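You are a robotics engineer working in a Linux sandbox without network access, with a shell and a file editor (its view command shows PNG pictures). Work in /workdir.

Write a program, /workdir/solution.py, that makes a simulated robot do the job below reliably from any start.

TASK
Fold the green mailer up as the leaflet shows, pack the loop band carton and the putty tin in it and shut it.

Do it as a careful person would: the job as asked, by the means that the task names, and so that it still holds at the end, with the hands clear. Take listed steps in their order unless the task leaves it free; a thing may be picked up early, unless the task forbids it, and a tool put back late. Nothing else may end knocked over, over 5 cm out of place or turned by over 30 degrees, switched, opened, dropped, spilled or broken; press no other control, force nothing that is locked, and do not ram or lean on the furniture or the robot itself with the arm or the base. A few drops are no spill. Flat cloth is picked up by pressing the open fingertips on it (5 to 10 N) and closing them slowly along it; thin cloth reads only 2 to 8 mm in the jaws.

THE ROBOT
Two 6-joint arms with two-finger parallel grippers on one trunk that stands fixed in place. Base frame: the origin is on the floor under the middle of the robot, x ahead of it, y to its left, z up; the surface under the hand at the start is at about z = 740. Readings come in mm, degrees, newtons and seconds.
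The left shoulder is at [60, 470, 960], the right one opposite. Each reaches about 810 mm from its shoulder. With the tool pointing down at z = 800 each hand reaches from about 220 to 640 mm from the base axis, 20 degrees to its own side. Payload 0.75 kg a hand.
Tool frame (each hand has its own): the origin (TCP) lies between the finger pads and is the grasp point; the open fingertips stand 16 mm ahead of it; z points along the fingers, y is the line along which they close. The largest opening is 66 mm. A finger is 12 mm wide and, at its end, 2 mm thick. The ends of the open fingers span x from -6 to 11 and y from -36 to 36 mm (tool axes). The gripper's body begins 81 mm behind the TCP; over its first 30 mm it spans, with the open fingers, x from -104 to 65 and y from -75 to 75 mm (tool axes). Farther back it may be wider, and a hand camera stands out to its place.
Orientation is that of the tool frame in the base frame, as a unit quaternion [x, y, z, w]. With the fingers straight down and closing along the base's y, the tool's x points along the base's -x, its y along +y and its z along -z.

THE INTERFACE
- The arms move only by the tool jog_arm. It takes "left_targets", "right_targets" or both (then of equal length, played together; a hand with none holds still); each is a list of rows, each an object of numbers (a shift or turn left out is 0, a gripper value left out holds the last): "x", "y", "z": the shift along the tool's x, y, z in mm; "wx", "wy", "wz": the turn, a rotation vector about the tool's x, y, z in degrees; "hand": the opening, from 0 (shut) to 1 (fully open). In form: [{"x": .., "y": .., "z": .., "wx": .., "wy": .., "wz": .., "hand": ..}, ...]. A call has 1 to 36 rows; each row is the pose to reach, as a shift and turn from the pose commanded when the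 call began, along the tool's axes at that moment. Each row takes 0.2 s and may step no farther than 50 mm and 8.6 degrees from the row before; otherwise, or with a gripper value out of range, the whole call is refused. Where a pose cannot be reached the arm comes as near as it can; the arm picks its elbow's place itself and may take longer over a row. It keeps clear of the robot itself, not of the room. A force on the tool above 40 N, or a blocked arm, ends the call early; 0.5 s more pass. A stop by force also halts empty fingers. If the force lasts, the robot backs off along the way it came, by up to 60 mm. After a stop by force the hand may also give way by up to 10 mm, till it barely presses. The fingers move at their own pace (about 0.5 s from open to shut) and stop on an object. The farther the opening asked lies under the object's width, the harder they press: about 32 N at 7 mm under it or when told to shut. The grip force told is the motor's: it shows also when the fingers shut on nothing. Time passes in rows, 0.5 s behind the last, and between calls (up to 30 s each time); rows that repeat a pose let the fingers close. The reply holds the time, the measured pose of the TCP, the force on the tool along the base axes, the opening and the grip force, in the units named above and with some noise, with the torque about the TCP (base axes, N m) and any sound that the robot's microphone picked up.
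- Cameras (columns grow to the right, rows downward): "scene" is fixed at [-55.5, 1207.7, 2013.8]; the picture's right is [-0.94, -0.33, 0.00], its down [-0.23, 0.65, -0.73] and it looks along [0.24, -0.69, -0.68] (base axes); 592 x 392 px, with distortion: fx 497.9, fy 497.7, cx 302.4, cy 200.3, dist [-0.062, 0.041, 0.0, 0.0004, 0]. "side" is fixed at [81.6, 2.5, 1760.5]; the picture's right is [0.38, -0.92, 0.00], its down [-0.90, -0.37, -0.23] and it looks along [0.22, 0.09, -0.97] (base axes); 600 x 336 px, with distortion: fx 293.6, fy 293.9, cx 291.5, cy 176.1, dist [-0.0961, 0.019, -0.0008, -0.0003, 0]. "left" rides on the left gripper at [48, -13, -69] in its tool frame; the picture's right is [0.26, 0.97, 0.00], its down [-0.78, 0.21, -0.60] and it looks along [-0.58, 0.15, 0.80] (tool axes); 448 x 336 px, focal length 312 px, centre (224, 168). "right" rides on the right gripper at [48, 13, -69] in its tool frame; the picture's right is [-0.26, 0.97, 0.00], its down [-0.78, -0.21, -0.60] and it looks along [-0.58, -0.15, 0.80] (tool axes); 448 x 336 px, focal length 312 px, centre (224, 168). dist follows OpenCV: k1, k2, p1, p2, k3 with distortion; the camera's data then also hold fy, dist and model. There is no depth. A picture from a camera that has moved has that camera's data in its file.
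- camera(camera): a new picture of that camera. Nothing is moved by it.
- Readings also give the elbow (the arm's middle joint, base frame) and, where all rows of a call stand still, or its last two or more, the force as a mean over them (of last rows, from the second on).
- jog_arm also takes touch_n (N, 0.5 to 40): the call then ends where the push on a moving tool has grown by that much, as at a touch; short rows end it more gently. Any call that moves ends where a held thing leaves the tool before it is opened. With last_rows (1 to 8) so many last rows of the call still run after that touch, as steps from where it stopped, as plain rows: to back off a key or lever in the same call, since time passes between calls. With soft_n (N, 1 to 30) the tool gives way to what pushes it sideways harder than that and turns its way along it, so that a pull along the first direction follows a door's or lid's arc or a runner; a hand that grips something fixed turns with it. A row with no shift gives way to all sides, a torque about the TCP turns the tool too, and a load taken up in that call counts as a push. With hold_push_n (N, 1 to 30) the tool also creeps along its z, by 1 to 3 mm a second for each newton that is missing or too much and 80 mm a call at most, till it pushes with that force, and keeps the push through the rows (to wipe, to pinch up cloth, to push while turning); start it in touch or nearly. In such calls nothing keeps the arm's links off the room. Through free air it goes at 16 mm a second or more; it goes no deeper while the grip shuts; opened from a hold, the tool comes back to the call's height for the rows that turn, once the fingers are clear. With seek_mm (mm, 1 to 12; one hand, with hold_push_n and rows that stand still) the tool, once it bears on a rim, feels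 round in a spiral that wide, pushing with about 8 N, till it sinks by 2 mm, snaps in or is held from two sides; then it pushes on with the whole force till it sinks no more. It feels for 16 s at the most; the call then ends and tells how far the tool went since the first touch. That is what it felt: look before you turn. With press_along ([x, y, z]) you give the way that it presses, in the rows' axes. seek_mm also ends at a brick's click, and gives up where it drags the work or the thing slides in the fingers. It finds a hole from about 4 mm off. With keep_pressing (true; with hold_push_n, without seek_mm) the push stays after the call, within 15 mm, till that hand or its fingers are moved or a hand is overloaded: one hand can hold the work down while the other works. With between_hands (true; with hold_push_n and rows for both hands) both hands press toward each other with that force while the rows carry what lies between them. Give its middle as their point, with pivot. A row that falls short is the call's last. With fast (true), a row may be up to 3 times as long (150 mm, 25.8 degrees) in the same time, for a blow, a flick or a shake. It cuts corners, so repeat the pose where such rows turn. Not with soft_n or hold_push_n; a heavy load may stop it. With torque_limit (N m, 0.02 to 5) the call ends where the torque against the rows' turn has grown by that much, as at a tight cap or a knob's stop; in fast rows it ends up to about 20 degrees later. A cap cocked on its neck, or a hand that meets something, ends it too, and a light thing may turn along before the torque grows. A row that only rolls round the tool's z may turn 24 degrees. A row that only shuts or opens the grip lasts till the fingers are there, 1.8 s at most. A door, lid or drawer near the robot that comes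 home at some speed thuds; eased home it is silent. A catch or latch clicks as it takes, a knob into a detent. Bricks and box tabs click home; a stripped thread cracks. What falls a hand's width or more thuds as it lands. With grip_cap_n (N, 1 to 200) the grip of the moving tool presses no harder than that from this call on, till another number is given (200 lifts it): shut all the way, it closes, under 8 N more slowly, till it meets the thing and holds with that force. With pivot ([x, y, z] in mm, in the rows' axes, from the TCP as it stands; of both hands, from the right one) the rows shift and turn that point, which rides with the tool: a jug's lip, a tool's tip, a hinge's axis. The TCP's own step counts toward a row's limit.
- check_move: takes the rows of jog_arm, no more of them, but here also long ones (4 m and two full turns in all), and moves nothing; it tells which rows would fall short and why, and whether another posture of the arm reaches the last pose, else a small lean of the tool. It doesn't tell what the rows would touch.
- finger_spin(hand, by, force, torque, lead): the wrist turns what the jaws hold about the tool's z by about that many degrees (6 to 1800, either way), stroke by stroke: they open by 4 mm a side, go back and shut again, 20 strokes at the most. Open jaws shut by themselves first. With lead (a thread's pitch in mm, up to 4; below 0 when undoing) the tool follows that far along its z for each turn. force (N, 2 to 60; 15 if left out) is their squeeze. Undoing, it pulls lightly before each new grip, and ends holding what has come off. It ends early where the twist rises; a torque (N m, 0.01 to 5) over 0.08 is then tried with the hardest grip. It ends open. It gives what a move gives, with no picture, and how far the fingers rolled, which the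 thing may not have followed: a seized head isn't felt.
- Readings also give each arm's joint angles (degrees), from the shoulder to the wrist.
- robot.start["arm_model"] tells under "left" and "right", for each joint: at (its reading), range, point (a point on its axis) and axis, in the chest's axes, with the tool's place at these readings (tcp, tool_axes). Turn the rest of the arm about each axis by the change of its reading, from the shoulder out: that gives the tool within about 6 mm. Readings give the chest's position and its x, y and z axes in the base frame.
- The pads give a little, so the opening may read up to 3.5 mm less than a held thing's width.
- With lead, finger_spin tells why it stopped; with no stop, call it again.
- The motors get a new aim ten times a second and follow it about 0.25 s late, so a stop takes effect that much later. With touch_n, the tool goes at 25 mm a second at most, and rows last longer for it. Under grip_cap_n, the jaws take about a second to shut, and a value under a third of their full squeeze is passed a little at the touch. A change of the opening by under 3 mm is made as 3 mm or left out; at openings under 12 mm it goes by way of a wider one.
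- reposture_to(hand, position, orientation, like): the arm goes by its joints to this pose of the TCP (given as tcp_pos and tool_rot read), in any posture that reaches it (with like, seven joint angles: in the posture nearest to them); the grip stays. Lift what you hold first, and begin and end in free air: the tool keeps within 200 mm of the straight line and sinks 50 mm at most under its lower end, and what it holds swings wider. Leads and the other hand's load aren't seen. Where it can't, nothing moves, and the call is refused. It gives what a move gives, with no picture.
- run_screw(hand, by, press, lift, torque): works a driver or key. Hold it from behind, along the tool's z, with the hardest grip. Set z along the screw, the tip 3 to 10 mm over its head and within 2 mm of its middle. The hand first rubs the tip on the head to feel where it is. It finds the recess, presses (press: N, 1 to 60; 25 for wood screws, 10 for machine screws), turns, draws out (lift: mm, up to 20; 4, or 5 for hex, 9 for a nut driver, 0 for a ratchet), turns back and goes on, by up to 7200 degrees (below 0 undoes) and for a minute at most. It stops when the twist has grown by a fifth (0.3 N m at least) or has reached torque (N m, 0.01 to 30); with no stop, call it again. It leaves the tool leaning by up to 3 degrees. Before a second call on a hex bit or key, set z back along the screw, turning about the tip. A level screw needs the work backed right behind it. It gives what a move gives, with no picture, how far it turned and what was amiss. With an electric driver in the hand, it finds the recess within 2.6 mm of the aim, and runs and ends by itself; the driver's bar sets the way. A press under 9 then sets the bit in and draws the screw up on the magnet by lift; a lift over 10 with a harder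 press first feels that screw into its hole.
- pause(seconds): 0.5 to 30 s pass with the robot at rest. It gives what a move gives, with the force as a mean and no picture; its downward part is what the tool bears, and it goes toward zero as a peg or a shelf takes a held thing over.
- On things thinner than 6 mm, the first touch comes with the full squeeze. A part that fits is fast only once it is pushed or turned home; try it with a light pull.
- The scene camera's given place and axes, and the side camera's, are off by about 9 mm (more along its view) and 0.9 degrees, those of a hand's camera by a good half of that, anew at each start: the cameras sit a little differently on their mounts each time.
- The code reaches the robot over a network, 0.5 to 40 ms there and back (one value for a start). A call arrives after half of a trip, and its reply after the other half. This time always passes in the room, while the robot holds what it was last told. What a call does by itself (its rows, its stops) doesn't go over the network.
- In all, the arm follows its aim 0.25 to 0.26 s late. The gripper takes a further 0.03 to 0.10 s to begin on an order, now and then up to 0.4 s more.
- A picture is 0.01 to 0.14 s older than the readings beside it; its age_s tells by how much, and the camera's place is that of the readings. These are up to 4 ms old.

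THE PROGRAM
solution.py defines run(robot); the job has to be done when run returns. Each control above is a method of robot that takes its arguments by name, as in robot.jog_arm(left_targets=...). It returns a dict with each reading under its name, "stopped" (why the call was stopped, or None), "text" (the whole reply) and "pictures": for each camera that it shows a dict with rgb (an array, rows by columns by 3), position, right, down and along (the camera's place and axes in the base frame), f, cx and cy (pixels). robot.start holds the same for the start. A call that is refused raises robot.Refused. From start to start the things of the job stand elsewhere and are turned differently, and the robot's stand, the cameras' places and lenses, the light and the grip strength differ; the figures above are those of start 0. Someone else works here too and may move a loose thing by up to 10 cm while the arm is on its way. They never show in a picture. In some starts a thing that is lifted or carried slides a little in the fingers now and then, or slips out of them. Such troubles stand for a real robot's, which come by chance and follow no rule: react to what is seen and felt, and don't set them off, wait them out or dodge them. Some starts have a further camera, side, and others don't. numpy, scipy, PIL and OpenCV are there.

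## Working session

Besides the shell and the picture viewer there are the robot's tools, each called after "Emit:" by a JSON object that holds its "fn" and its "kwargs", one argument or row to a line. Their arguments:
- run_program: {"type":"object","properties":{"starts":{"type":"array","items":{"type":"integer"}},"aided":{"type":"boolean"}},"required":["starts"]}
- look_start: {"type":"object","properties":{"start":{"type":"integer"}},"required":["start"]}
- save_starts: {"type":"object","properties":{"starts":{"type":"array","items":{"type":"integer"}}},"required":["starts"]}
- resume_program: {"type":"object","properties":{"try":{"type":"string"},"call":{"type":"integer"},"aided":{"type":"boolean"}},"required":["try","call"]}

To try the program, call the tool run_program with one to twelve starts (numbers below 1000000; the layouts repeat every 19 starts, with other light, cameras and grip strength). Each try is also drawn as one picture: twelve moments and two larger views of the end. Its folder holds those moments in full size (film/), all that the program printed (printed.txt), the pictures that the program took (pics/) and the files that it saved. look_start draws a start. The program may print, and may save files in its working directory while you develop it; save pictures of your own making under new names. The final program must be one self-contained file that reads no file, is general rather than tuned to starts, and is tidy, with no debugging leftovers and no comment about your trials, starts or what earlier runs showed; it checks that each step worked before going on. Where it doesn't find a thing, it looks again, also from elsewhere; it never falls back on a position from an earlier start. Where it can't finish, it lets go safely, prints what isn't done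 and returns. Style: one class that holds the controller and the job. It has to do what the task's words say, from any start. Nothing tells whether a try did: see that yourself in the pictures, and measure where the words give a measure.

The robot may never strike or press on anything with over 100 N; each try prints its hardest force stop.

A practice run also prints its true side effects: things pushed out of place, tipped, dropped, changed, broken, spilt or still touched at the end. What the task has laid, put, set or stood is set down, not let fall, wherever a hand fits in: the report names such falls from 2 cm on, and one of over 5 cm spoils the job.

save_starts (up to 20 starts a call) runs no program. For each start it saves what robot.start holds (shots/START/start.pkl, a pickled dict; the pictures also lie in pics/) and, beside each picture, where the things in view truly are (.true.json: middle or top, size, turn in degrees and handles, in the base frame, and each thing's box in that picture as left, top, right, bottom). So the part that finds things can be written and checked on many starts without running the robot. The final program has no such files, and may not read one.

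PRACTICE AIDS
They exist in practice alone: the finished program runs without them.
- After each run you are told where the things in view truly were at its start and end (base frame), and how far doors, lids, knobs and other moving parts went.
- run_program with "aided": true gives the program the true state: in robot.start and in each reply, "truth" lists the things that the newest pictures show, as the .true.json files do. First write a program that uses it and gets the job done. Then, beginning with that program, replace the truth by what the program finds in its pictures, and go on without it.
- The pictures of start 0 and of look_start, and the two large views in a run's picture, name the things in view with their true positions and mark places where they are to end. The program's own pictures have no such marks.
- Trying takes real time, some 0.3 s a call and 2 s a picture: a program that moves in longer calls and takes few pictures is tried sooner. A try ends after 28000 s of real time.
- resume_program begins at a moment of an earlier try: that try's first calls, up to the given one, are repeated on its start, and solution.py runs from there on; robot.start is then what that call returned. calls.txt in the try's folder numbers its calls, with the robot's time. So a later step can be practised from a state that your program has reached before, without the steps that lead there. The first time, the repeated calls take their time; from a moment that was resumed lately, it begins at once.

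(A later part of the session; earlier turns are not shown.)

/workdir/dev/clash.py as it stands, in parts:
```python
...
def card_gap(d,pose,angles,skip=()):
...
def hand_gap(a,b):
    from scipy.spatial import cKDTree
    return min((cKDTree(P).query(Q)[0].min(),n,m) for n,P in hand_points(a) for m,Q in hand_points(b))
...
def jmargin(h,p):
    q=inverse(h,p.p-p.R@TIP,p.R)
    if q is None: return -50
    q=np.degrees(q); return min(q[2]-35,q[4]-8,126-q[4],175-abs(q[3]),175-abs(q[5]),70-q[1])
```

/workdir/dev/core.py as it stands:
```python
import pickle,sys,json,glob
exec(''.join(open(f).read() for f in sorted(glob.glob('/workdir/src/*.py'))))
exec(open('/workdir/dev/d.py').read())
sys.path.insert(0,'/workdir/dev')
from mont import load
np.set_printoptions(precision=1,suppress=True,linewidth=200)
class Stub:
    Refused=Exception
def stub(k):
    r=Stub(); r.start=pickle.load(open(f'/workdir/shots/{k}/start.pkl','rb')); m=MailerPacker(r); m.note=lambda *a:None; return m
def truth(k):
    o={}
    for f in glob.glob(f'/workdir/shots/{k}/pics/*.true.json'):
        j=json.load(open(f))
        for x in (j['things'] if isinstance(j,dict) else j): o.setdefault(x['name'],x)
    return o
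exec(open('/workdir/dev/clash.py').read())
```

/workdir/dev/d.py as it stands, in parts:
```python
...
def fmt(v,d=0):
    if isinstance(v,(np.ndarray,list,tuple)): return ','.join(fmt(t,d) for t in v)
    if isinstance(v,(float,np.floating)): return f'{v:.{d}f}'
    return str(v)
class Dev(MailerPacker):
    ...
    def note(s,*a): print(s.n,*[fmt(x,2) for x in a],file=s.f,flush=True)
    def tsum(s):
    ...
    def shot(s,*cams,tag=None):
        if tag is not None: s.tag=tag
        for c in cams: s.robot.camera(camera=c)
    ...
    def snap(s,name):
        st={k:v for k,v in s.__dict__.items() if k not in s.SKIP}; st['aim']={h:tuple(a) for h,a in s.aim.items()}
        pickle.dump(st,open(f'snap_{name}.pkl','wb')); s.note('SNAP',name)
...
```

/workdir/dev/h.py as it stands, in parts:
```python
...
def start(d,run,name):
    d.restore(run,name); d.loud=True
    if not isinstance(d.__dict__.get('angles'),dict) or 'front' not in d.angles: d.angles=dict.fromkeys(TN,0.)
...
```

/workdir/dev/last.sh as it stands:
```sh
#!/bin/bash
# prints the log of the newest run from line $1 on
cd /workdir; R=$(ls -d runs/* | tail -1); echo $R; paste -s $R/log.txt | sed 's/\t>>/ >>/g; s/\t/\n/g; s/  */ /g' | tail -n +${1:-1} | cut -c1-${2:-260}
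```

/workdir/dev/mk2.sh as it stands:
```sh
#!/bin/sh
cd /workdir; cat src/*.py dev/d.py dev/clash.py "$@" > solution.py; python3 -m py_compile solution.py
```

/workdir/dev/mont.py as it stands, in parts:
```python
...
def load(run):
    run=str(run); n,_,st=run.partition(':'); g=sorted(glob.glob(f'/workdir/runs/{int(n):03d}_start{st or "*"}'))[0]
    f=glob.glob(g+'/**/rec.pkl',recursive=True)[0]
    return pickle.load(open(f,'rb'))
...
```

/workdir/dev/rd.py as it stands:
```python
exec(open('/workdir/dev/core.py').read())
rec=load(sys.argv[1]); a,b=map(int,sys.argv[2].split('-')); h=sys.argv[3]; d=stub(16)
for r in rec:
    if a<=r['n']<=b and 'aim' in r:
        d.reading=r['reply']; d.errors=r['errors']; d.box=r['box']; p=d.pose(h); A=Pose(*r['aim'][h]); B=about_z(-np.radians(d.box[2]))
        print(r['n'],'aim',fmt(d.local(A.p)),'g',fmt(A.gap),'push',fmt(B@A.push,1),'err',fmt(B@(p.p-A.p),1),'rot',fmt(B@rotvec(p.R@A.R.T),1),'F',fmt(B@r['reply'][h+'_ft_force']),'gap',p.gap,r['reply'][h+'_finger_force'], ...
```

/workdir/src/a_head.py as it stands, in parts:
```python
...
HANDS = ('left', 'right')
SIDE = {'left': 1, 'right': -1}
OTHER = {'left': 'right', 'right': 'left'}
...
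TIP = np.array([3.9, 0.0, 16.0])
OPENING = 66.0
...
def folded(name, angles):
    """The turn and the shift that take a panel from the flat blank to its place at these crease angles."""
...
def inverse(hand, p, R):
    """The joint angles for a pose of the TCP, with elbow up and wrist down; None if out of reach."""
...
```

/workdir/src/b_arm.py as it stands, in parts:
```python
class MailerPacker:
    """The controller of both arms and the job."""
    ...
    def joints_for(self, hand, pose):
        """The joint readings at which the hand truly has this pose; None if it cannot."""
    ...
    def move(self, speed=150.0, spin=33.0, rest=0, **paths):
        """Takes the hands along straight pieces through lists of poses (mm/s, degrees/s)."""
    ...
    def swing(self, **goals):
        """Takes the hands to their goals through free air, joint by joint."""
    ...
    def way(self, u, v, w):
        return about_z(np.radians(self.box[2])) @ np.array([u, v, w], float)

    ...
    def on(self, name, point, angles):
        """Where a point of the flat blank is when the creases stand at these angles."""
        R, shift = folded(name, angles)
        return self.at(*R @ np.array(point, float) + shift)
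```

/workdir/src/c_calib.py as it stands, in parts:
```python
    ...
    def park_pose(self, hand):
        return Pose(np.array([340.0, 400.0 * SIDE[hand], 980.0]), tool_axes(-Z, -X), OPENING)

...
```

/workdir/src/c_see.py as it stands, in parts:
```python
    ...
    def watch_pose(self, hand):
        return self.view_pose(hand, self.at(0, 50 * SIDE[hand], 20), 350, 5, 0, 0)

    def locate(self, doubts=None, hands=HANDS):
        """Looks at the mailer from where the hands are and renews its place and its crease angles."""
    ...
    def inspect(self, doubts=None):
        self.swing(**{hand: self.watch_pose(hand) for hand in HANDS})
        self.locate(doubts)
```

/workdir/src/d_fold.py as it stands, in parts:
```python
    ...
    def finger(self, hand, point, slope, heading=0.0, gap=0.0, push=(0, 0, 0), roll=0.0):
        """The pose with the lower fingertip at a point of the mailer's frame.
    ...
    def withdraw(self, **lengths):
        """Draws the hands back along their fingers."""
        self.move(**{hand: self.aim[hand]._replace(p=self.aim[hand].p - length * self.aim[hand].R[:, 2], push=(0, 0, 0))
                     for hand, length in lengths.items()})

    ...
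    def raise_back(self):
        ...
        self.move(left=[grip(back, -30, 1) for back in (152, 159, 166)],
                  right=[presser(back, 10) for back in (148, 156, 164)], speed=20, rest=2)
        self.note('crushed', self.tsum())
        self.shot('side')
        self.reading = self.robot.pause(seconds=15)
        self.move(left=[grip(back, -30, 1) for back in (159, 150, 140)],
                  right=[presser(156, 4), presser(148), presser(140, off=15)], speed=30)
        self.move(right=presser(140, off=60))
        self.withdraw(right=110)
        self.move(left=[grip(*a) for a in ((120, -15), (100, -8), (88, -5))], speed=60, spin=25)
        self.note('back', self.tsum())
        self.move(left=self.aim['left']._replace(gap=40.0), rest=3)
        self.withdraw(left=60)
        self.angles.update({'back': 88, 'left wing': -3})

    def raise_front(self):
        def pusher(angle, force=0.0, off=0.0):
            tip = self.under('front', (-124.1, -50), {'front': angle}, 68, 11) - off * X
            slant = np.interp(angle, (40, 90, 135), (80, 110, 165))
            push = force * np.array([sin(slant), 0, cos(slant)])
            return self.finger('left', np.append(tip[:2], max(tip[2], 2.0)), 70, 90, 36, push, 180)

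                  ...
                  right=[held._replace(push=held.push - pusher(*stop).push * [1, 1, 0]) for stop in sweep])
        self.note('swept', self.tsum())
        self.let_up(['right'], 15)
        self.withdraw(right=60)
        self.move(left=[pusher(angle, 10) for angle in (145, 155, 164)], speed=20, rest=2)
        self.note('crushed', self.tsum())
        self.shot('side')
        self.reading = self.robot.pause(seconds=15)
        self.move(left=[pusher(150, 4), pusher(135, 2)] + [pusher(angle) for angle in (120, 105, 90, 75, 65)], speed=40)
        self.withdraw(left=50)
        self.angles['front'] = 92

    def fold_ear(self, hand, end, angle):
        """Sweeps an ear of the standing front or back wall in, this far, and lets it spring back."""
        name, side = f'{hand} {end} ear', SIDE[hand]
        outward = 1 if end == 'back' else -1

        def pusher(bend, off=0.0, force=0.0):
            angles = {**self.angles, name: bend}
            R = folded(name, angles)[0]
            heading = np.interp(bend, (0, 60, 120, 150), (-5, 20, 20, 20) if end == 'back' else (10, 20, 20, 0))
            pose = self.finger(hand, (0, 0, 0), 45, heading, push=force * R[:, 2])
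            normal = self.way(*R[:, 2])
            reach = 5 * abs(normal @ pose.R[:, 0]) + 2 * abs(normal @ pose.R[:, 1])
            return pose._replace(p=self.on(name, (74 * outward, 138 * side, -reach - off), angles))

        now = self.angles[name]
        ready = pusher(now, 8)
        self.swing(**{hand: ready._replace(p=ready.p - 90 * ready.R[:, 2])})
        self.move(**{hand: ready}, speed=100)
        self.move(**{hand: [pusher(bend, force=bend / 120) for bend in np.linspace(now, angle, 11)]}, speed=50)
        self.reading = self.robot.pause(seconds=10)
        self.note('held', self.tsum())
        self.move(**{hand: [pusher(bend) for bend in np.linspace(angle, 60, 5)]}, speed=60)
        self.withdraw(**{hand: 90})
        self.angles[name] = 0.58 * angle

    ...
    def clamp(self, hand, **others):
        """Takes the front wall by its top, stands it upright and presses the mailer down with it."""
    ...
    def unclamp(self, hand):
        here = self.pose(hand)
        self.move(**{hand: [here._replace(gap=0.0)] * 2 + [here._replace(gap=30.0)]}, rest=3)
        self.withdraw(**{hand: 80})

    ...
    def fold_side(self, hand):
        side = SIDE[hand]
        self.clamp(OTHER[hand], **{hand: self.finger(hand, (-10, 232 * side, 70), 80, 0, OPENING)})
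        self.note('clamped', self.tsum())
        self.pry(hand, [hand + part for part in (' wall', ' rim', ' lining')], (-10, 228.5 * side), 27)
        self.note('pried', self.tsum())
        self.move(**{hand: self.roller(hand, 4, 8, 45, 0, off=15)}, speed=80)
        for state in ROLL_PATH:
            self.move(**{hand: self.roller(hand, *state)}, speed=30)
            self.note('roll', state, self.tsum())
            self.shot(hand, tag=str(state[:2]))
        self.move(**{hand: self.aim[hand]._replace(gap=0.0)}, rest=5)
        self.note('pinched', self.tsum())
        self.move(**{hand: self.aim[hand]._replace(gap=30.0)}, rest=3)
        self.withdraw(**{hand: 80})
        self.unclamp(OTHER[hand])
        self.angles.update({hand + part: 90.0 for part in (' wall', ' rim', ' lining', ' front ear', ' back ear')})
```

```bash
cd /workdir && cat > dev/tr.py <<'E'
exec(open('/workdir/dev/core.py').read())
rec=load(sys.argv[1]); a,b=map(int,sys.argv[2].split('-')); keys=sys.argv[3].split(',') if len(sys.argv)>3 else None
for r in rec:
    if a<=r['n']<=b:
        o=[]
        for x in r['reply'].get('truth',[]):
            if x['name']=='green mailer': o.append('@%d,%d,%d y%d t%d'%(*x['centre'],x['yaw']+90,x['tilt']))
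            elif 'now' in x:
                k=''.join(w[0] for w in x['name'].split()[2:]).upper()
                if (keys is None and abs(x['now'])>2) or (keys and k in keys): o.append(f"{k}:{x['now']}")
        print(r['n'],r['kind'][:5],r['reply'].get('t'),*sorted(o))
E
python3 dev/tr.py 41 76-96 BW,L,LLW; python3 dev/tr.py 41 112-121 FW,LFE;  python3 dev/rd.py 41 112-120 left
```

```text
76 pause 145.4 @403,-6,741 y-1 t0 BW:160.1 L:5.3 LLW:-27.9
77 jog_a 148.5 @403,-6,741 y-1 t0 BW:136.5 L:2.9 LLW:-28.5
78 jog_a 149.4 @403,-6,741 y-1 t0 BW:136.3 L:2.9 LLW:-28.4
79 jog_a 150.7 @403,-6,741 y-1 t0 BW:136.3 L:2.9 LLW:-28.4
80 jog_a 153.9 @401,-2,742 y0 t0 BW:83.7 L:3.0 LLW:-5.6
81 jog_a 155.4 @401,-2,741 y0 t0 BW:83.7 L:3.6 LLW:-5.6
82 jog_a 156.3 @401,-2,741 y0 t0 BW:83.7 L:3.6 LLW:-5.6
83 jog_a 162.0 @386,19,741 y-2 t0 L:5.3 LLW:-5.2
84 cam None @386,19,741 y-2 t0 L:5.3 LLW:-5.2
85 cam None @386,19,741 y-2 t0 L:5.3 LLW:-5.2
86 jog_a 165.4 @386,19,741 y-2 t0 BW:95.2 L:5.3 LLW:-5.2
87 jog_a 167.0 @386,19,741 y-2 t0 BW:95.2 L:5.3 LLW:-5.2
88 jog_a 168.3 @386,19,741 y-2 t0 BW:95.2 L:5.3 LLW:-5.2
89 jog_a 169.7 @386,19,741 y-2 t0 BW:95.2 L:5.3
90 jog_a 171.0 @386,19,741 y-2 t0 BW:95.2 L:5.3
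91 jog_a 172.1 @387,19,741 y-2 t0 BW:95.1 L:5.3
92 jog_a 172.8 @387,19,741 y-3 t0 BW:95.1 L:5.3
93 jog_a 173.6 @387,19,741 y-3 t0 BW:95.1 L:5.3
94 jog_a 175.1 @387,19,741 y-3 t0 BW:95.1 L:5.3
95 jog_a 176.7 @387,19,741 y-3 t0 BW:95.1 L:5.3
96 jog_a 177.8 @388,19,741 y-3 t0 BW:95.0 L:5.3
112 repos 205.7 @392,19,741 y-4 t0 FW:22.2 LFE:0.6
113 jog_a 211.7 @392,20,741 y-4 t0 FW:128.4 LFE:0.6
114 jog_a 213.0 @394,20,741 y-4 t0 FW:129.4 LFE:0.5
115 jog_a 214.0 @394,20,741 y-4 t0 FW:129.5 LFE:0.5
116 jog_a 216.7 @405,17,741 y-2 t0 FW:143.2 LFE:-12.7
117 cam None @405,17,741 y-2 t0 FW:143.2 LFE:-12.7
118 pause 232.2 @405,17,741 y-2 t0 FW:148.3 LFE:-27.8
119 jog_a 235.6 @411,18,741 y-1 t0 FW:74.7 LFE:-12.9
120 jog_a 236.5 @411,18,741 y-1 t0 FW:74.6 LFE:-12.9
121 jog_a 239.7 @411,18,741 y-1 t0 FW:74.6 LFE:-12.9
112 aim -104,-44,21 g 36 push 0.0,0.0,0.0 err -0.1,-0.0,0.1 rot 0.0,0.1,0.2 F 0,1,-0 gap 36.1 0.0  []
113 aim -9,-50,45 g 36 push 1.8,0.0,-6.8 err -4.7,-0.7,-2.8 rot 0.2,0.5,-0.0 F -10,13,7 gap 36.1 0.2  []
114 aim -9,-50,45 g 36 push 1.8,0.0,-6.8 err -2.9,-0.0,-3.5 rot 0.2,0.5,0.1 F -8,11,8 gap 36.3 0.1  []
115 aim -9,-50,45 g 36 push 1.8,0.0,-6.8 err -2.6,0.0,-3.5 rot 0.2,0.4,0.3 F -7,9,6 gap 36.3 0.1  []
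116 aim 5,-50,23 g 36 push 2.6,0.0,-9.7 err 2.0,-3.6,10.0 rot -0.8,-0.7,-0.3 F -9,10,19 gap 35.7 0.0  []
119 aim -68,-50,54 g 36 push 0.0,0.0,0.0 err 2.4,-1.5,1.4 rot -0.4,-0.2,0.2 F 9,-18,-5 gap 36.3 0.2  []
120 aim -85,-50,101 g 36 push 0.0,0.0,0.0 err -0.1,-1.9,0.3 rot -0.4,-0.4,0.0 F 7,-17,-4 gap 36.1 0.2  []
```

```bash
cd /workdir && python3 - <<'E'
s=open('src/d_fold.py').read()
s=s.replace("""        self.withdraw(right=110)
""","""        self.withdraw(right=110)
        self.swing(right=self.park_pose('right'))
""")
s=s.replace("[pusher(angle) for angle in (120, 105, 90, 75, 65)], speed=40)\n        self.withdraw(left=50)","[pusher(angle) for angle in (120, 105, 90)], speed=40)\n        self.withdraw(left=60)")
s=s.replace("""        self.clamp(OTHER[hand], **{hand: self.finger(hand, (-10, 232 * side, 70), 80, 0, OPENING)})
        self.note('clamped', self.tsum())
""","""        self.swing(**{hand: self.finger(hand, (-10, 232 * side, 70), 80, 0, OPENING)})
""").replace("""        self.unclamp(OTHER[hand])
        self.angles.update({hand + part""","""        self.angles.update({hand + part""")
open('src/d_fold.py','w').write(s)
E
cat > dev/e28.py <<'E'
def main(d):
    start(d,'041_start16','walls'); d.loud=False
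    d.angles.update({'left back ear':-40,'right back ear':-40,'left front ear':-13,'right front ear':-13})
    d.locate({k:8 for k in d.angles if 'ear' in k})
    for hand in HANDS:
        d.clamp(OTHER[hand]); d.note('clamped',d.tsum())
        for end in ('front','back'):
            d.fold_ear(hand,end,145); d.note(hand,end,d.tsum())
        d.unclamp(OTHER[hand])
        d.inspect({k:8 for k in d.angles if 'ear' in k})
    d.snap('ears')
E
sh dev/mk2.sh dev/h.py dev/e28.py
```

```text
(no output)
```

Emit:
{"fn": "resume_program", "kwargs": {
  "try": "041_start16",
  "call": 123,
  "aided": true
}}

```text
start 16: the program ran to its end; ended at 365 s after 44 calls; force stops 0; side effects: none; picture: runs/042_start16/film.png
truly, at the start (base frame, mm): green mailer middle [311.0, -11.0, 741.0], turned -88.0 degrees; loop band carton middle [234.0, 358.0, 749.0], turned -5.0 degrees; green mailer inside top [315.0, -11.0, 743.0], turned -88.0 degrees; putty tin middle [430.0, -255.0, 749.0], turned 87.0 degrees; green mailer right outer wall middle [314.0, -141.0, 741.0], turned to 0.0 degrees (shut 90.0, open 0.0); green mailer right back ear middle [406.0, -131.0, 741.0], turned to 0.0 degrees (shut 90.0, open 0.0); green mailer right wall top middle [315.0, -176.0, 741.0], turned to 0.0 degrees (shut 90.0, open 0.0); green mailer back wall middle [404.0, -8.0, 741.0], turned to -0.0 degrees (shut 90.0, open 0.0); green mailer right inner wall middle [316.0, -210.0, 741.0], turned to 0.0 degrees (shut 90.0, open 0.0); green mailer right front ear middle [222.0, -136.0, 741.0], turned to -0.0 degrees (shut 90.0, open 0.0); green mailer front wall middle [218.0, -13.0, 741.0], turned to 0.0 degrees (shut 90.0, open 0.0); green mailer left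 outer wall middle [307.0, 119.0, 741.0], turned to 0.0 degrees (shut 90.0, open 0.0); green mailer left wall top middle [306.0, 154.0, 741.0], turned to 0.0 degrees (shut 90.0, open 0.0); green mailer left back ear middle [399.0, 114.0, 741.0], turned to 0.0 degrees (shut 90.0, open 0.0); green mailer left inner wall middle [305.0, 188.0, 741.0], turned to 0.0 degrees (shut 90.0, open 0.0); green mailer right lid wing middle [499.0, -116.0, 741.0], turned to 0.0 degrees (shut 90.0, open 0.0)
truly, at the end (base frame, mm): green mailer middle [415.0, 22.0, 741.0], turned -90.0 degrees; loop band carton middle [234.0, 358.0, 749.0], turned -5.0 degrees; green mailer inside top [419.0, 22.0, 743.0], turned -90.0 degrees; putty tin middle [429.0, -266.0, 749.0], turned 88.0 degrees; green mailer left front ear middle [379.0, 120.0, 774.0], turned to 83.8 degrees (shut 90.0, open 0.0); green mailer right front ear middle [378.0, -76.0, 774.0], turned to 84.7 degrees (shut 90.0, open 0.0); green mailer right lid wing middle [479.0, -89.0, 865.0], turned to 0.0 degrees (shut 90.0, open 0.0); green mailer left lid wing middle [483.0, 132.0, 865.0], turned to -5.6 degrees (shut 90.0, open 0.0); green mailer front wall middle [351.0, 22.0, 773.0], turned to 86.0 degrees (shut 90.0, open 0.0); green mailer tuck flap middle [478.0, 21.0, 952.0], turned to 0.1 degrees (shut 90.0, open 0.0); green mailer right wall top middle [414.0, -143.0, 742.0], turned to 0.1 degrees (shut 90.0, open 0.0); green mailer right outer wall middle [414.0, -108.0, 742.0], turned to 0.5 degrees (shut 90.0, open 0.0); green mailer right inner wall middle [414.0, -177.0, 742.0], turned to -0.1 degrees (shut 90.0, open 0.0); green mailer left outer wall middle [415.0, 152.0, 742.0], turned to 0.1 degrees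 (shut 90.0, open 0.0); green mailer left wall top middle [416.0, 187.0, 742.0], turned to -0.0 degrees (shut 90.0, open 0.0); green mailer left inner wall middle [416.0, 221.0, 742.0], turned to -0.0 degrees (shut 90.0, open 0.0)
truly, parts that move: green mailer right outer wall turns from 90 (shut) to 0 (open) degrees: 0 at the start, -0.1 to 1.6 on the way, 0.5 at the end; green mailer right back ear turns from 90 (shut) to 0 (open) degrees: 0 at the start, -70.4 to 1.4 on the way, -40.1 at the end; green mailer right wall top turns from 90 (shut) to 0 (open) degrees: 0 at the start, 0 to 0.6 on the way, 0.1 at the end; green mailer back wall turns from 90 (shut) to 0 (open) degrees: -0 at the start, -0 to 160.1 on the way, 85.7 at the end; green mailer right inner wall turns from 90 (shut) to 0 (open) degrees: 0 at the start, -0.1 to 0 on the way, -0.1 at the end; green mailer right front ear turns from 90 (shut) to 0 (open) degrees: -0 at the start, -27.8 to 145.4 on the way, 84.7 at the end; green mailer front wall turns from 90 (shut) to 0 (open) degrees: 0 at the start, 0 to 148.3 on the way, 86 at the end; green mailer left outer wall turns from 90 (shut) to 0 (open) degrees: 0 at the start, -0.1 to 0.4 on the way, 0.1 at the end
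```

```bash
cd /workdir && bash dev/last.sh
```

```text
runs/042_start16
125 LOC 415.88,22.36,-0.81 vs 411.00,18.00,-1.00 share 0.92 FW=74.4~0.3(74.6) BW=90.5~0.7(None) L=6.3~1.0(None) LFE=-12.5~0.6(-12.9) LBE=-41.9~7.1(None) LLW=-4.6~1.3(-5.2) RFE=-12.5~0.9(-12.9) RBE=-43.0~4.2(None)
129 clamped @410,19,742 y-1 t0 BW:91 FW:87 L:5.3 LFE:-12.9 RBE:-39.4 RFE:-12.9
131 CLASH left 0.00 cam left front ear
133 held @411,19,742 y-1 t0 BW:90.2 FW:87.7 LBE:-40.1 LFE:142.5 LLW:-5.6 RFE:-12.9
133 CLASH left 0.00 cam left front ear
135 left front @411,19,742 y-1 t0 BW:90 FW:87.7 L:5.3 LFE:84 LLW:-5.6 RFE:-12.9
137 CLASH left 0.00 housing left wing
139 held @412,19,742 y-1 t0 BW:87.6 FW:87.8 L:5.4 LBE:-40.7 LFE:83.9 LLW:-5.6 RFE:-12.9
139 CLASH left 0.00 housing left wing
141 left back @412,19,742 y-1 t0 BW:87.6 FW:87.7 LBE:-40.7 LFE:84 LLW:-5.6 RFE:-12.9
146 LOC 417.94,23.71,-0.92 vs 412.00,20.00,-1.00 share 0.84 FW=87.3~0.3(87.8) BW=87.2~0.7(87.6) L=6.0~1.1(5.4) LFE=85.9~1.9(83.9) LBE=83.2~1.4(-40.7) LLW=-5.8~1.2(-5.6) RFE=-13.7~0.7(-12.9) RBE=-41.9~2.5(-39.4)
150 clamped @414,19,742 y-1 t0 BW:87.7 FW:87.2 L:5.4 LBE:-40.6 LFE:83.9 LLW:-5.6 RFE:-12.9
152 CLASH right 0.00 cam right front ear
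154 held @415,22,742 y0 t0 BW:86.1 FW:86 LFE:83.9 LLW:-5.6 RBE:-39.4 RFE:143.8
154 CLASH right 0.00 cam right front ear
156 right front @415,22,742 y0 t0 BW:85.6 FW:85.9 L:5.4 LFE:83.9 LLW:-5.6 RFE:84.7
158 CLASH right 0.34 housing right wing
160 held @415,22,742 y0 t0 BW:85.7 FW:85.9 L:5.4 LFE:83.8 RBE:-40.1 RFE:84.7
160 CLASH right 0.34 housing right wing
162 right back @415,22,742 y0 t0 BW:85.7 FW:85.9 LFE:83.8 LLW:-5.6 RBE:-40.1 RFE:84.7
167 LOC 419.97,26.02,-0.14 vs 415.00,22.00,0.00 share 0.78 FW=85.8~0.3(86.0) BW=85.0~0.8(85.7) L=6.3~1.2(5.4) LFE=85.7~1.3(83.8) LBE=84.6~1.3(-40.6) LLW=-5.8~1.3(-5.6) RFE=86.4~1.1(84.7) RBE=82.6~1.4(-40.1)
167 SNAP ears
```

```bash
cd /workdir && cat > dev/t1.py <<'E'
exec(open('/workdir/dev/core.py').read())
d=stub(16); d.box=np.array([415.,10,0]); hand='left'; side=1
A={'front':87,'back':89,'lid':4,'left wing':-5}
def pusher(end,bend,slope,heading,roll=0,off=0):
    name=f'left {end} ear'; outward=1 if end=='back' else -1
    angles={**A,name:bend}
    if end=='back': angles['left front ear']=84
    R=folded(name,angles)[0]
    pose=d.finger(hand,(0,0,0),slope,heading,roll=roll)
    n=d.way(*R[:,2]); reach=5*abs(n@pose.R[:,0])+2*abs(n@pose.R[:,1])
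    return pose._replace(p=d.on(name,(76*outward,138*side,-reach-off),angles)),angles,name
for end in ('back','front'):
  for bend in (-40,-20,0,30,60,90,120,145):
    res=[]
    for slope in (42,47,55,65):
      for heading in range(-50,61,10):
        for roll in (0,180):
          p,an,name=pusher(end,bend,slope,heading,roll)
          if jmargin(hand,p)<0: continue
          g=card_gap(d,p,an,('table',)); body=min(x for x in g if x[1]!='finger')
          p2=pusher(end,bend,slope,heading,roll,4)[0]
          fg=min(x for x in card_gap(d,p2,an,('table','floor','left wall')) if x[1]=='finger')
          res.append((min(body[0],fg[0]*4+4),slope,heading,roll,body[0],fg[0],body[1]+'/'+body[2]))
    res.sort(reverse=True)
    for roll in (0,180): print(end,bend,roll,' | '.join('%d,%d:%.0f/%.0f'%(r[1],r[2],r[4],r[5]) for r in [r for r in res if r[3]==roll][:5]))
E
time python3 dev/t1.py
```

```text
back -40 0 65,-20:5/0 | 55,20:4/0 | 55,10:7/0 | 55,0:11/0 | 55,-10:12/0
back -40 180 42,-10:12/0 | 55,-10:5/0 | 55,-20:4/0 | 55,-30:5/0 | 55,-40:6/0
back -20 0 42,-40:25/3 | 47,-40:17/2 | 42,-30:25/1 | 47,-30:14/0 | 47,0:4/0
back -20 180 42,10:13/0 | 42,-40:25/0 | 55,-20:5/0 | 55,-30:5/0 | 55,-40:5/0
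back 0 0 42,-40:22/6 | 42,-30:22/5 | 42,-20:21/3 | 47,-50:12/6 | 47,-40:12/5
back 0 180 42,-40:23/5 | 42,-30:23/3 | 47,-50:14/5 | 47,-40:14/4 | 47,-30:13/2
back 30 0 42,0:17/5 | 42,10:20/3 | 42,-10:14/6 | 42,-20:11/7 | 47,10:11/2
back 30 180 42,0:17/3 | 42,-10:14/5 | 42,-20:10/6 | 42,-30:8/8 | 42,-40:7/9
back 60 0 42,30:23/5 | 42,20:20/6 | 47,30:18/4 | 42,40:23/3 | 42,10:15/8
back 60 180 42,20:23/5 | 42,10:21/6 | 47,20:21/4 | 47,10:18/5 | 42,0:17/8
back 90 0 42,20:23/10 | 47,20:21/9 | 42,30:20/9 | 42,10:20/11 | 47,30:19/8
back 90 180 47,40:30/6 | 42,50:23/5 | 42,40:23/7 | 42,30:23/8 | 47,30:21/7
back 120 0 42,20:12/7 | 47,20:7/7 | 42,10:7/10 | 42,0:5/8 | 42,30:4/1
back 120 180 42,20:6/3 | 42,0:5/9 | 47,50:18/0 | 55,60:11/0 | 47,60:6/0
back 145 0 42,20:4/8 | 55,60:2/7 | 47,20:1/6 | 42,-10:1/2 | 42,10:1/6
back 145 180 47,50:4/0 | 42,40:6/0 | 42,30:4/1 | 55,60:3/5 | 42,50:3/0
front -40 0 42,20:23/0 | 42,10:23/0 | 65,60:31/0 | 65,50:40/0 | 65,20:37/0
front -40 180 55,60:6/0 | 55,-50:35/0 | 65,60:20/0 | 65,50:17/0 | 65,20:18/0
front -20 0 47,60:21/3 | 42,50:17/2 | 42,60:8/4 | 47,50:23/1 | 55,60:32/1
front -20 180 55,60:17/3 | 55,50:12/1 | 65,60:32/0 | 65,50:24/0 | 65,30:22/0
front 0 0 47,60:29/6 | 42,50:23/6 | 47,50:33/5 | 55,60:42/4 | 42,60:19/7
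front 0 180 55,60:26/5 | 55,50:20/4 | 47,60:13/7 | 47,30:13/3 | 42,20:19/2
front 30 0 47,60:37/10 | 47,50:37/9 | 47,40:37/7 | 55,60:38/7 | 55,50:41/6
front 30 180 55,60:41/7 | 47,30:31/7 | 55,50:38/7 | 47,20:37/6 | 55,40:38/6
front 60 0 47,40:38/9 | 47,30:36/10 | 47,20:36/9 | 47,10:36/8 | 55,30:39/8
front 60 180 47,40:38/9 | 47,30:37/10 | 47,20:36/9 | 47,10:36/8 | 47,50:36/8
front 90 0 47,20:35/9 | 47,30:30/8 | 55,30:29/6 | 55,20:27/7 | 42,40:27/8
front 90 180 47,20:35/8 | 47,30:36/7 | 55,20:29/6 | 42,40:27/7 | 47,40:38/6
front 120 0 42,20:23/7 | 47,20:23/6 | 42,30:20/5 | 47,30:19/5 | 55,30:19/3
front 120 180 47,10:26/6 | 42,20:24/5 | 42,10:24/7 | 47,20:34/5 | 55,10:23/4
front 145 0 42,20:16/3 | 47,20:14/2 | 42,30:15/1 | 47,30:14/1 | 55,20:6/2
front 145 180 42,0:24/5 | 47,0:28/4 | 55,-10:18/4 | 47,-10:17/6 | 42,-10:15/6
real	0m9.668s
user	0m8.820s
sys	0m0.211s
```

```bash
cd /workdir && python3 dev/rd.py 41 72-77 right | cut -c1-110; python3 - <<'E'
s=open('src/d_fold.py').read()
s=s.replace("heading = np.interp(bend, (0, 60, 120, 150), (-5, 20, 20, 20) if end == 'back' else (10, 20, 20, 0))",
"heading = np.interp(bend, (-40, 0, 30, 60, 145), (-58, -25, 0, 20, 20) if end == 'back' else (60, 45, 35, 20, 20))")
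s=s.replace("pose = self.finger(hand, (0, 0, 0), 45, heading, push=force * R[:, 2])","pose = self.finger(hand, (0, 0, 0), 42, heading, push=force * R[:, 2])")
s=s.replace("(74 * outward, 138 * side, -reach - off)","(76 * outward, 138 * side, -reach - off)").replace("ready = pusher(now, 8)","ready = pusher(now, 12)")
s=s.replace("""        self.swing(**{hand: ready._replace(p=ready.p - 90 * ready.R[:, 2])})
        self.move(**{hand: ready}, speed=100)""","""        wide = ready._replace(p=ready.p - 70 * ready.R[:, 2] + self.way(0, 60 * side, 0))
        self.swing(**{hand: wide})
        self.move(**{hand: [ready._replace(p=ready.p - 50 * ready.R[:, 2]), ready]}, speed=100)""")
s=s.replace("[pusher(bend, force=bend / 120) for bend in np.linspace(now, angle, 11)]","[pusher(bend, force=max(bend, 0) / 120) for bend in np.linspace(now, angle, 13)]")
open('src/d_fold.py','w').write(s)
E
cat > dev/e29.py <<'E'
def main(d):
    start(d,'042_start16','ears'); d.loud=False
    d.angles.update({'left back ear':-40,'right back ear':-40})
    for hand in HANDS:
        d.clamp(OTHER[hand]); d.note('clamped',d.tsum())
        d.fold_ear(hand,'back',145); d.note(hand,d.tsum())
        if hand=='left':
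            d.unclamp(OTHER[hand]); d.inspect({'left back ear':8})
    d.swing(right=d.watch_pose('right')); d.locate({'right back ear':8},['right'])
    d.snap('ears')
    d.fold_side('right'); d.swing(right=d.watch_pose('right')); d.shot('right'); d.note('end',d.tsum())
E
sh dev/mk2.sh dev/h.py dev/e29.py
```

```text
72 aim 33,-60,49 g 0 push 0.0,0.0,0.0 err 0.5,1.7,-0.7 rot -0.1,-0.3,-0.0 F 16,12,-6 gap 0.0 25.5  []
73 aim 23,-60,37 g 0 push 0.0,0.0,-4.0 err 2.4,-0.2,1.5 rot 0.2,-0.4,-0.2 F 11,9,-4 gap 0.0 25.3  []
74 aim 12,-60,18 g 0 push 0.0,0.0,-10.0 err 10.8,-2.5,8.8 rot 0.7,-0.8,-1.5 F 5,0,19 gap 0.0 25.6  []
77 aim 33,-60,49 g 0 push 0.0,0.0,0.0 err 0.5,-0.2,-0.2 rot 0.0,-0.1,-0.1 F -11,-9,3 gap 0.0 26.2  []
```

Emit:
{"fn": "resume_program", "kwargs": {
  "try": "042_start16",
  "call": 167,
  "aided": true
}}

```text
start 16: the program ran to its end; ended at 373 s after 4 calls; force stops 0; side effects: pack box front is still touched; picture: runs/043_start16/film.png
truly, at the start (base frame, mm): green mailer middle [311.0, -11.0, 741.0], turned -88.0 degrees; loop band carton middle [234.0, 358.0, 749.0], turned -5.0 degrees; green mailer inside top [315.0, -11.0, 743.0], turned -88.0 degrees; putty tin middle [430.0, -255.0, 749.0], turned 87.0 degrees; green mailer right outer wall middle [314.0, -141.0, 741.0], turned to 0.0 degrees (shut 90.0, open 0.0); green mailer right back ear middle [406.0, -131.0, 741.0], turned to 0.0 degrees (shut 90.0, open 0.0); green mailer right wall top middle [315.0, -176.0, 741.0], turned to 0.0 degrees (shut 90.0, open 0.0); green mailer back wall middle [404.0, -8.0, 741.0], turned to -0.0 degrees (shut 90.0, open 0.0); green mailer right inner wall middle [316.0, -210.0, 741.0], turned to 0.0 degrees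 (shut 90.0, open 0.0); green mailer right front ear middle [222.0, -136.0, 741.0], turned to -0.0 degrees (shut 90.0, open 0.0); green mailer front wall middle [218.0, -13.0, 741.0], turned to 0.0 degrees (shut 90.0, open 0.0); green mailer left outer wall middle [307.0, 119.0, 741.0], turned to 0.0 degrees (shut 90.0, open 0.0); green mailer left wall top middle [306.0, 154.0, 741.0], turned to 0.0 degrees (shut 90.0, open 0.0); green mailer left back ear middle [399.0, 114.0, 741.0], turned to 0.0 degrees (shut 90.0, open 0.0); green mailer left inner wall middle [305.0, 188.0, 741.0], turned to 0.0 degrees (shut 90.0, open 0.0); green mailer right lid wing middle [499.0, -116.0, 741.0], turned to 0.0 degrees (shut 90.0, open 0.0)
truly, at the end (base frame, mm): green mailer middle [415.0, 22.0, 742.0], turned -90.0 degrees; loop band carton middle [234.0, 358.0, 749.0], turned -5.0 degrees; green mailer inside top [419.0, 22.0, 743.0], turned -90.0 degrees; putty tin middle [429.0, -266.0, 749.0], turned 88.0 degrees; green mailer right front ear middle [380.0, -75.0, 773.0], turned to 84.7 degrees (shut 90.0, open 0.0); green mailer front wall middle [352.0, 22.0, 773.0], turned to 87.2 degrees (shut 90.0, open 0.0); green mailer right outer wall middle [415.0, -108.0, 742.0], turned to 0.5 degrees (shut 90.0, open 0.0); green mailer right wall top middle [415.0, -143.0, 742.0], turned to 0.1 degrees (shut 90.0, open 0.0); green mailer back wall middle [479.0, 22.0, 773.0], turned to 85.7 degrees (shut 90.0, open 0.0); green mailer right lid wing middle [480.0, -89.0, 865.0], turned to 0.0 degrees (shut 90.0, open 0.0); green mailer lid middle [480.0, 22.0, 864.0], turned to 5.4 degrees (shut 90.0, open 0.0); green mailer right back ear middle [496.0, -94.0, 770.0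], turned to -40.0 degrees (shut 90.0, open 0.0); green mailer right inner wall middle [415.0, -177.0, 742.0], turned to -0.1 degrees (shut 90.0, open 0.0); green mailer left front ear middle [380.0, 120.0, 773.0], turned to 83.8 degrees (shut 90.0, open 0.0); green mailer tuck flap middle [478.0, 22.0, 952.0], turned to 0.1 degrees (shut 90.0, open 0.0); green mailer left outer wall middle [416.0, 152.0, 742.0], turned to 0.1 degrees (shut 90.0, open 0.0)
truly, parts that move: green mailer right outer wall turns from 90 (shut) to 0 (open) degrees: 0 at the start, 0 to 0.8 on the way, 0.5 at the end; green mailer right back ear turns from 90 (shut) to 0 (open) degrees: 0 at the start, -62.9 to 0 on the way, -40 at the end; green mailer right wall top turns from 90 (shut) to 0 (open) degrees: 0 at the start, 0 to 0.2 on the way, 0.1 at the end; green mailer back wall turns from 90 (shut) to 0 (open) degrees: -0 at the start, -0 to 91.2 on the way, 85.7 at the end; green mailer right inner wall turns from 90 (shut) to 0 (open) degrees: 0 at the start, -0.1 to 0 on the way, -0.1 at the end; green mailer right front ear turns from 90 (shut) to 0 (open) degrees: -0 at the start, -12.9 to 145.4 on the way, 84.7 at the end; green mailer front wall turns from 90 (shut) to 0 (open) degrees: 0 at the start, 0 to 87.8 on the way, 87.2 at the end; green mailer left outer wall turns from 90 (shut) to 0 (open) degrees: 0 at the start, 0 to 0.2 on the way, 0.1 at the end
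```

```bash
cd /workdir && bash dev/last.sh
```

```text
runs/043_start16
171 clamped @415,22,742 y0 t0 BW:85.7 FW:87.2 L:5.4 LFE:83.8 RBE:-40 RFE:84.7
171 Traceback (most recent call last):
 File "solution.py", line 1071, in run
 try: main(d)
 ~~~~^^^
 File "solution.py", line 1141, in main
 d.fold_ear(hand,'back',145); d.note(hand,d.tsum())
 ~~~~~~~~~~^^^^^^^^^^^^^^^^^
 File "solution.py", line 960, in fold_ear
 self.swing(**{hand: wide})
 ~~~~~~~~~~^^^^^^^^^^^^^^^^
 File "solution.py", line 440, in swing
 raise Failed(f'the {hand} hand cannot reach {np.round(goal.p).tolist()}')
<run_path>.Failed: the left hand cannot reach [569.0, 229.0, 799.0]
```

```bash
cd /workdir && cat > dev/dry.py <<'E'
exec(open('/workdir/dev/core.py').read())
import inspect as _i
class _R:
    def __init__(s,d): s.d=d
    def pause(s,**k): return s.d.reading
class Dry(MailerPacker):
    lim=6
    def __init__(s,box,angles={}):
        MailerPacker.__init__(s,stub(16).robot); s.robot=_R(s); s.box=np.array(box,float); s.angles.update(angles); s.lines={}; s.T=0
        s.aim={h:s.park_pose(h) for h in HANDS}
    def note(s,*a): pass
    def tsum(s): return ''
    def shot(s,*a,**k): pass
    def locate(s,*a,**k): pass
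    def pose(s,h): return s.aim[h] if h in s.aim and hasattr(s,'lines') else MailerPacker.pose(s,h)
    def joints(s,h): return s.joints_for(h,s.aim[h]) if hasattr(s,'lines') else MailerPacker.joints(s,h)
    def motor_rows(s,h,poses): return [(p,0,0) for p in poses]
    def play(s,plan):
        fr=[f for f in _i.stack()[2:] if f.function not in('move','swing','withdraw','press','hold','let_up','<module>')]
        where=' '.join(f'{f.function}:{f.lineno}' for f in fr[:2][::-1]) if fr else 'top'
        n=len(next(iter(plan.values()))); s.T+=n*0.2+0.5; bad={}
        for k in list(range(0,n,2))+[n-1]:
            for h,rows in plan.items(): s.aim[h]=rows[k][0]
            for h in plan:
                p=s.aim[h]; j=jmargin(h,p)
                if j<0: q=inverse(h,p.p-p.R@TIP,p.R); bad[h[0]+' joints']=min(bad.get(h[0]+' joints',(99,)),(j,fmt(np.degrees(q)) if q is not None else ''))
                for g,a,b in card_gap(s,p,s.angles,('table',)):
                    if g<s.lim and (a!='finger' or (s.fingers and b not in s.touch and g<2)): key=f'{h[0]} {a}/{b}'; bad[key]=min(bad.get(key,(99,)),(g,k/n))
            g,a,b=hand_gap(s.aim['left'],s.aim['right'])
            if g<20: bad['hh']=min(bad.get('hh',(99,)),(g,a+'/'+b))
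        if bad: print(where,'; '.join(f'{k} {fmt(v[0])} ({fmt(v[1],1)})' for k,v in bad.items()))
        return True
    fingers=False; touch=()
E
cat > dev/t2.py <<'E'
exec(open('/workdir/dev/dry.py').read())
d=Dry((420,26,0),{'front':87,'back':85.7,'lid':5,'left front ear':84,'right front ear':84,'left back ear':-40,'right back ear':-40})
for h in HANDS:
  for hd in (-58,-45,-35,-25):
    for sl in (42,55,65):
        p=d.finger(h,(100,125*SIDE[h],16),sl,hd); q=inverse(h,p.p-p.R@TIP,p.R); print(h,hd,sl,None if q is None else fmt(np.degrees(q)),end=' | ')
    print()
E
python3 dev/t2.py
```

```text
left -58 42 None | left -58 55 None | left -58 65 27,76,18,21,99,-30 | 
left -45 42 None | left -45 55 23,73,29,32,93,-25 | left -45 65 26,65,40,24,84,-24 | 
left -35 42 19,71,38,46,89,-25 | left -35 55 22,64,46,35,80,-22 | left -35 65 26,60,50,26,75,-17 | 
left -25 42 18,63,55,49,76,-26 | left -25 55 22,59,58,37,70,-18 | left -25 65 25,56,58,27,68,-11 | 
right -58 42 None | right -58 55 None | right -58 65 None | 
right -45 42 None | right -45 55 None | right -45 65 None | 
right -35 42 None | right -35 55 27,73,27,35,86,-13 | right -35 65 30,69,32,25,82,-9 | 
right -25 42 23,68,44,50,76,-18 | right -25 55 27,64,46,37,73,-10 | right -25 65 30,63,45,26,72,-3 | 
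```

```bash
cd /workdir && sed -i 's/(-58, -25, 0, 20, 20)/(-26, -20, 0, 20, 20)/; s/ready = pusher(now, 12)/ready = pusher(now, 16)/' src/d_fold.py && cat > dev/t2.py <<'E'
exec(open('/workdir/dev/dry.py').read())
d=Dry((420,26,0),{'front':87,'back':85.7,'lid':5,'left front ear':84,'right front ear':84,'left back ear':-40,'right back ear':-40})
d.aim={h:d.watch_pose(h) for h in HANDS}
for hand in HANDS:
    d.clamp(OTHER[hand]); d.fold_ear(hand,'back',145)
    if hand=='left': d.unclamp(OTHER[hand]); d.inspect()
d.swing(right=d.watch_pose('right')); d.fold_side('right')
E
python3 dev/t2.py
```

```text
fold_ear:962 l housing/left wing 5 (1.0); l cam/left front ear 6 (1.0)
fold_ear:965 l housing/left wing 5 (0.0); l cam/left front ear 6 (0.0)
fold_ear:961 r joints -4 (24,74,33,49,80,-14)
fold_ear:962 r joints -1 (24,71,39,49,78,-17); r housing/right wing 5 (1.0); r cam/right front ear 6 (1.0)
fold_ear:965 r housing/right wing 5 (0.0); r cam/right front ear 6 (0.0)
fold_side:1004 r housing/flap 4 (0.3)
```

```bash
cd /workdir && sh dev/mk2.sh dev/h.py dev/e29.py
```

```text
(no output)
```

Emit:
{"fn": "resume_program", "kwargs": {
  "try": "042_start16",
  "call": 167,
  "aided": true
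}}

```text
start 16: the program ran to its end; ended at 416 s after 20 calls; force stops 0; side effects: pack box front is still touched; picture: runs/044_start16/film.png
truly, at the start (base frame, mm): green mailer middle [311.0, -11.0, 741.0], turned -88.0 degrees; loop band carton middle [234.0, 358.0, 749.0], turned -5.0 degrees; green mailer inside top [315.0, -11.0, 743.0], turned -88.0 degrees; putty tin middle [430.0, -255.0, 749.0], turned 87.0 degrees; green mailer right outer wall middle [314.0, -141.0, 741.0], turned to 0.0 degrees (shut 90.0, open 0.0); green mailer right back ear middle [406.0, -131.0, 741.0], turned to 0.0 degrees (shut 90.0, open 0.0); green mailer right wall top middle [315.0, -176.0, 741.0], turned to 0.0 degrees (shut 90.0, open 0.0); green mailer back wall middle [404.0, -8.0, 741.0], turned to -0.0 degrees (shut 90.0, open 0.0); green mailer right inner wall middle [316.0, -210.0, 741.0], turned to 0.0 degrees (shut 90.0, open 0.0); green mailer right front ear middle [222.0, -136.0, 741.0], turned to -0.0 degrees (shut 90.0, open 0.0); green mailer front wall middle [218.0, -13.0, 741.0], turned to 0.0 degrees (shut 90.0, open 0.0); green mailer left outer wall middle [307.0, 119.0, 741.0], turned to 0.0 degrees (shut 90.0, open 0.0); green mailer left wall top middle [306.0, 154.0, 741.0], turned to 0.0 degrees (shut 90.0, open 0.0); green mailer left back ear middle [399.0, 114.0, 741.0], turned to 0.0 degrees (shut 90.0, open 0.0); green mailer left inner wall middle [305.0, 188.0, 741.0], turned to 0.0 degrees (shut 90.0, open 0.0); green mailer right lid wing middle [499.0, -116.0, 741.0], turned to 0.0 degrees (shut 90.0, open 0.0)
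truly, at the end (base frame, mm): green mailer middle [417.0, 22.0, 742.0], turned -90.0 degrees; loop band carton middle [234.0, 358.0, 749.0], turned -5.0 degrees; green mailer inside top [421.0, 22.0, 743.0], turned -90.0 degrees; putty tin middle [429.0, -266.0, 749.0], turned 88.0 degrees; green mailer left front ear middle [382.0, 120.0, 773.0], turned to 83.8 degrees (shut 90.0, open 0.0); green mailer front wall middle [354.0, 23.0, 773.0], turned to 86.4 degrees (shut 90.0, open 0.0); green mailer left back ear middle [453.0, 118.0, 773.0], turned to 88.9 degrees (shut 90.0, open 0.0); green mailer left outer wall middle [418.0, 152.0, 742.0], turned to 0.1 degrees (shut 90.0, open 0.0); green mailer left wall top middle [418.0, 187.0, 742.0], turned to -0.0 degrees (shut 90.0, open 0.0); green mailer right back ear middle [497.0, -94.0, 771.0], turned to -40.0 degrees (shut 90.0, open 0.0); green mailer back wall middle [480.0, 22.0, 773.0], turned to 87.9 degrees (shut 90.0, open 0.0); green mailer left lid wing middle [480.0, 132.0, 865.0], turned to -5.5 degrees (shut 90.0, open 0.0); green mailer right lid wing middle [477.0, -88.0, 865.0], turned to 0.0 degrees (shut 90.0, open 0.0); green mailer lid middle [478.0, 22.0, 864.0], turned to 5.4 degrees (shut 90.0, open 0.0); green mailer left inner wall middle [418.0, 221.0, 742.0], turned to -0.0 degrees (shut 90.0, open 0.0); green mailer right inner wall middle [417.0, -177.0, 742.0], turned to -0.1 degrees (shut 90.0, open 0.0)
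truly, parts that move: green mailer right outer wall turns from 90 (shut) to 0 (open) degrees: 0 at the start, 0 to 0.5 on the way, 0.5 at the end; green mailer right back ear turns from 90 (shut) to 0 (open) degrees: 0 at the start, -40.1 to 0 on the way, -40 at the end; green mailer right wall top turns from 90 (shut) to 0 (open) degrees: 0 at the start, 0 to 0.1 on the way, 0.1 at the end; green mailer back wall turns from 90 (shut) to 0 (open) degrees: -0 at the start, -0 to 88 on the way, 87.9 at the end; green mailer right inner wall turns from 90 (shut) to 0 (open) degrees: 0 at the start, -0.1 to 0 on the way, -0.1 at the end; green mailer right front ear turns from 90 (shut) to 0 (open) degrees: -0 at the start, -0 to 84.7 on the way, 84.7 at the end; green mailer front wall turns from 90 (shut) to 0 (open) degrees: 0 at the start, 0 to 87.9 on the way, 86.4 at the end; green mailer left outer wall turns from 90 (shut) to 0 (open) degrees: 0 at the start, 0 to 0.1 on the way, 0.1 at the end
```

```bash
cd /workdir && bash dev/last.sh 1 200
```

```text
runs/044_start16
171 clamped @415,22,742 y0 t0 BW:85.8 FW:87.2 L:5.4 LFE:83.8 RBE:-40 RFE:84.7
173 CLASH left 1.99 housing left wing
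175 held @416,22,742 y0 t0 BW:87.9 FW:87.7 L:5.4 LBE:149.6 LFE:83.8 LLW:-5.6 RFE:84.7
175 CLASH left 1.99 housing left wing
177 left @416,22,742 y0 t0 BW:87.9 FW:87.7 LBE:89 LFE:83.8 LLW:-5.6 RFE:84.7
182 LOC 421.75,27.48,-0.05 vs 416.00,23.00,0.00 share 0.89 FW=87.6~0.3(87.8) BW=87.0~0.7(87.9) L=6.5~1.1(5.4) LFE=86.0~1.2(83.8) LBE=90.0~0.8(89.0) LLW=-5.2~1.2(-5.6) RFE=86.4~1.0(84.7) RBE=-41.9~2.2(
186 clamped @417,22,742 y0 t0 BW:87.9 FW:86.9 L:5.4 LBE:88.9 LFE:83.8 LLW:-5.5 RFE:84.7
187 ^^^^^^^^
 File "solution.py", line 961, in fold_ear
 self.move(**{hand: [ready._replace(p=ready.p - 50 * ready.R[:, 2]), ready]}, speed=100)
 ~~~~~~~~~^^^^^^^^^^^^^^^^^^^^^^^^^^^^^^^^^^^^^^^^^^^^^^^^^^^^^^^^^^^^^^^^^^^^^^^^^^^^^^
 File "solution.py", line 398, in move
 plan[hand] = self.motor_rows(hand, rows[hand] + rows[hand][-1:] * rest)
 ~~~~~~~~~~~~~~~^^^^^^^^^^^^^^^^^^^^^^^^^^^^^^^^^^^^^^^^^^^
 File "solution.py", line 1129, in _motor_rows
 return _mr(s,hand,poses)
 File "solution.py", line 412, in motor_rows
 raise Failed(f'the {hand} hand cannot reach {np.round(pose.p).tolist()}')
<run_path>.Failed: the right hand cannot reach [547.0, -136.0, 790.0]
```

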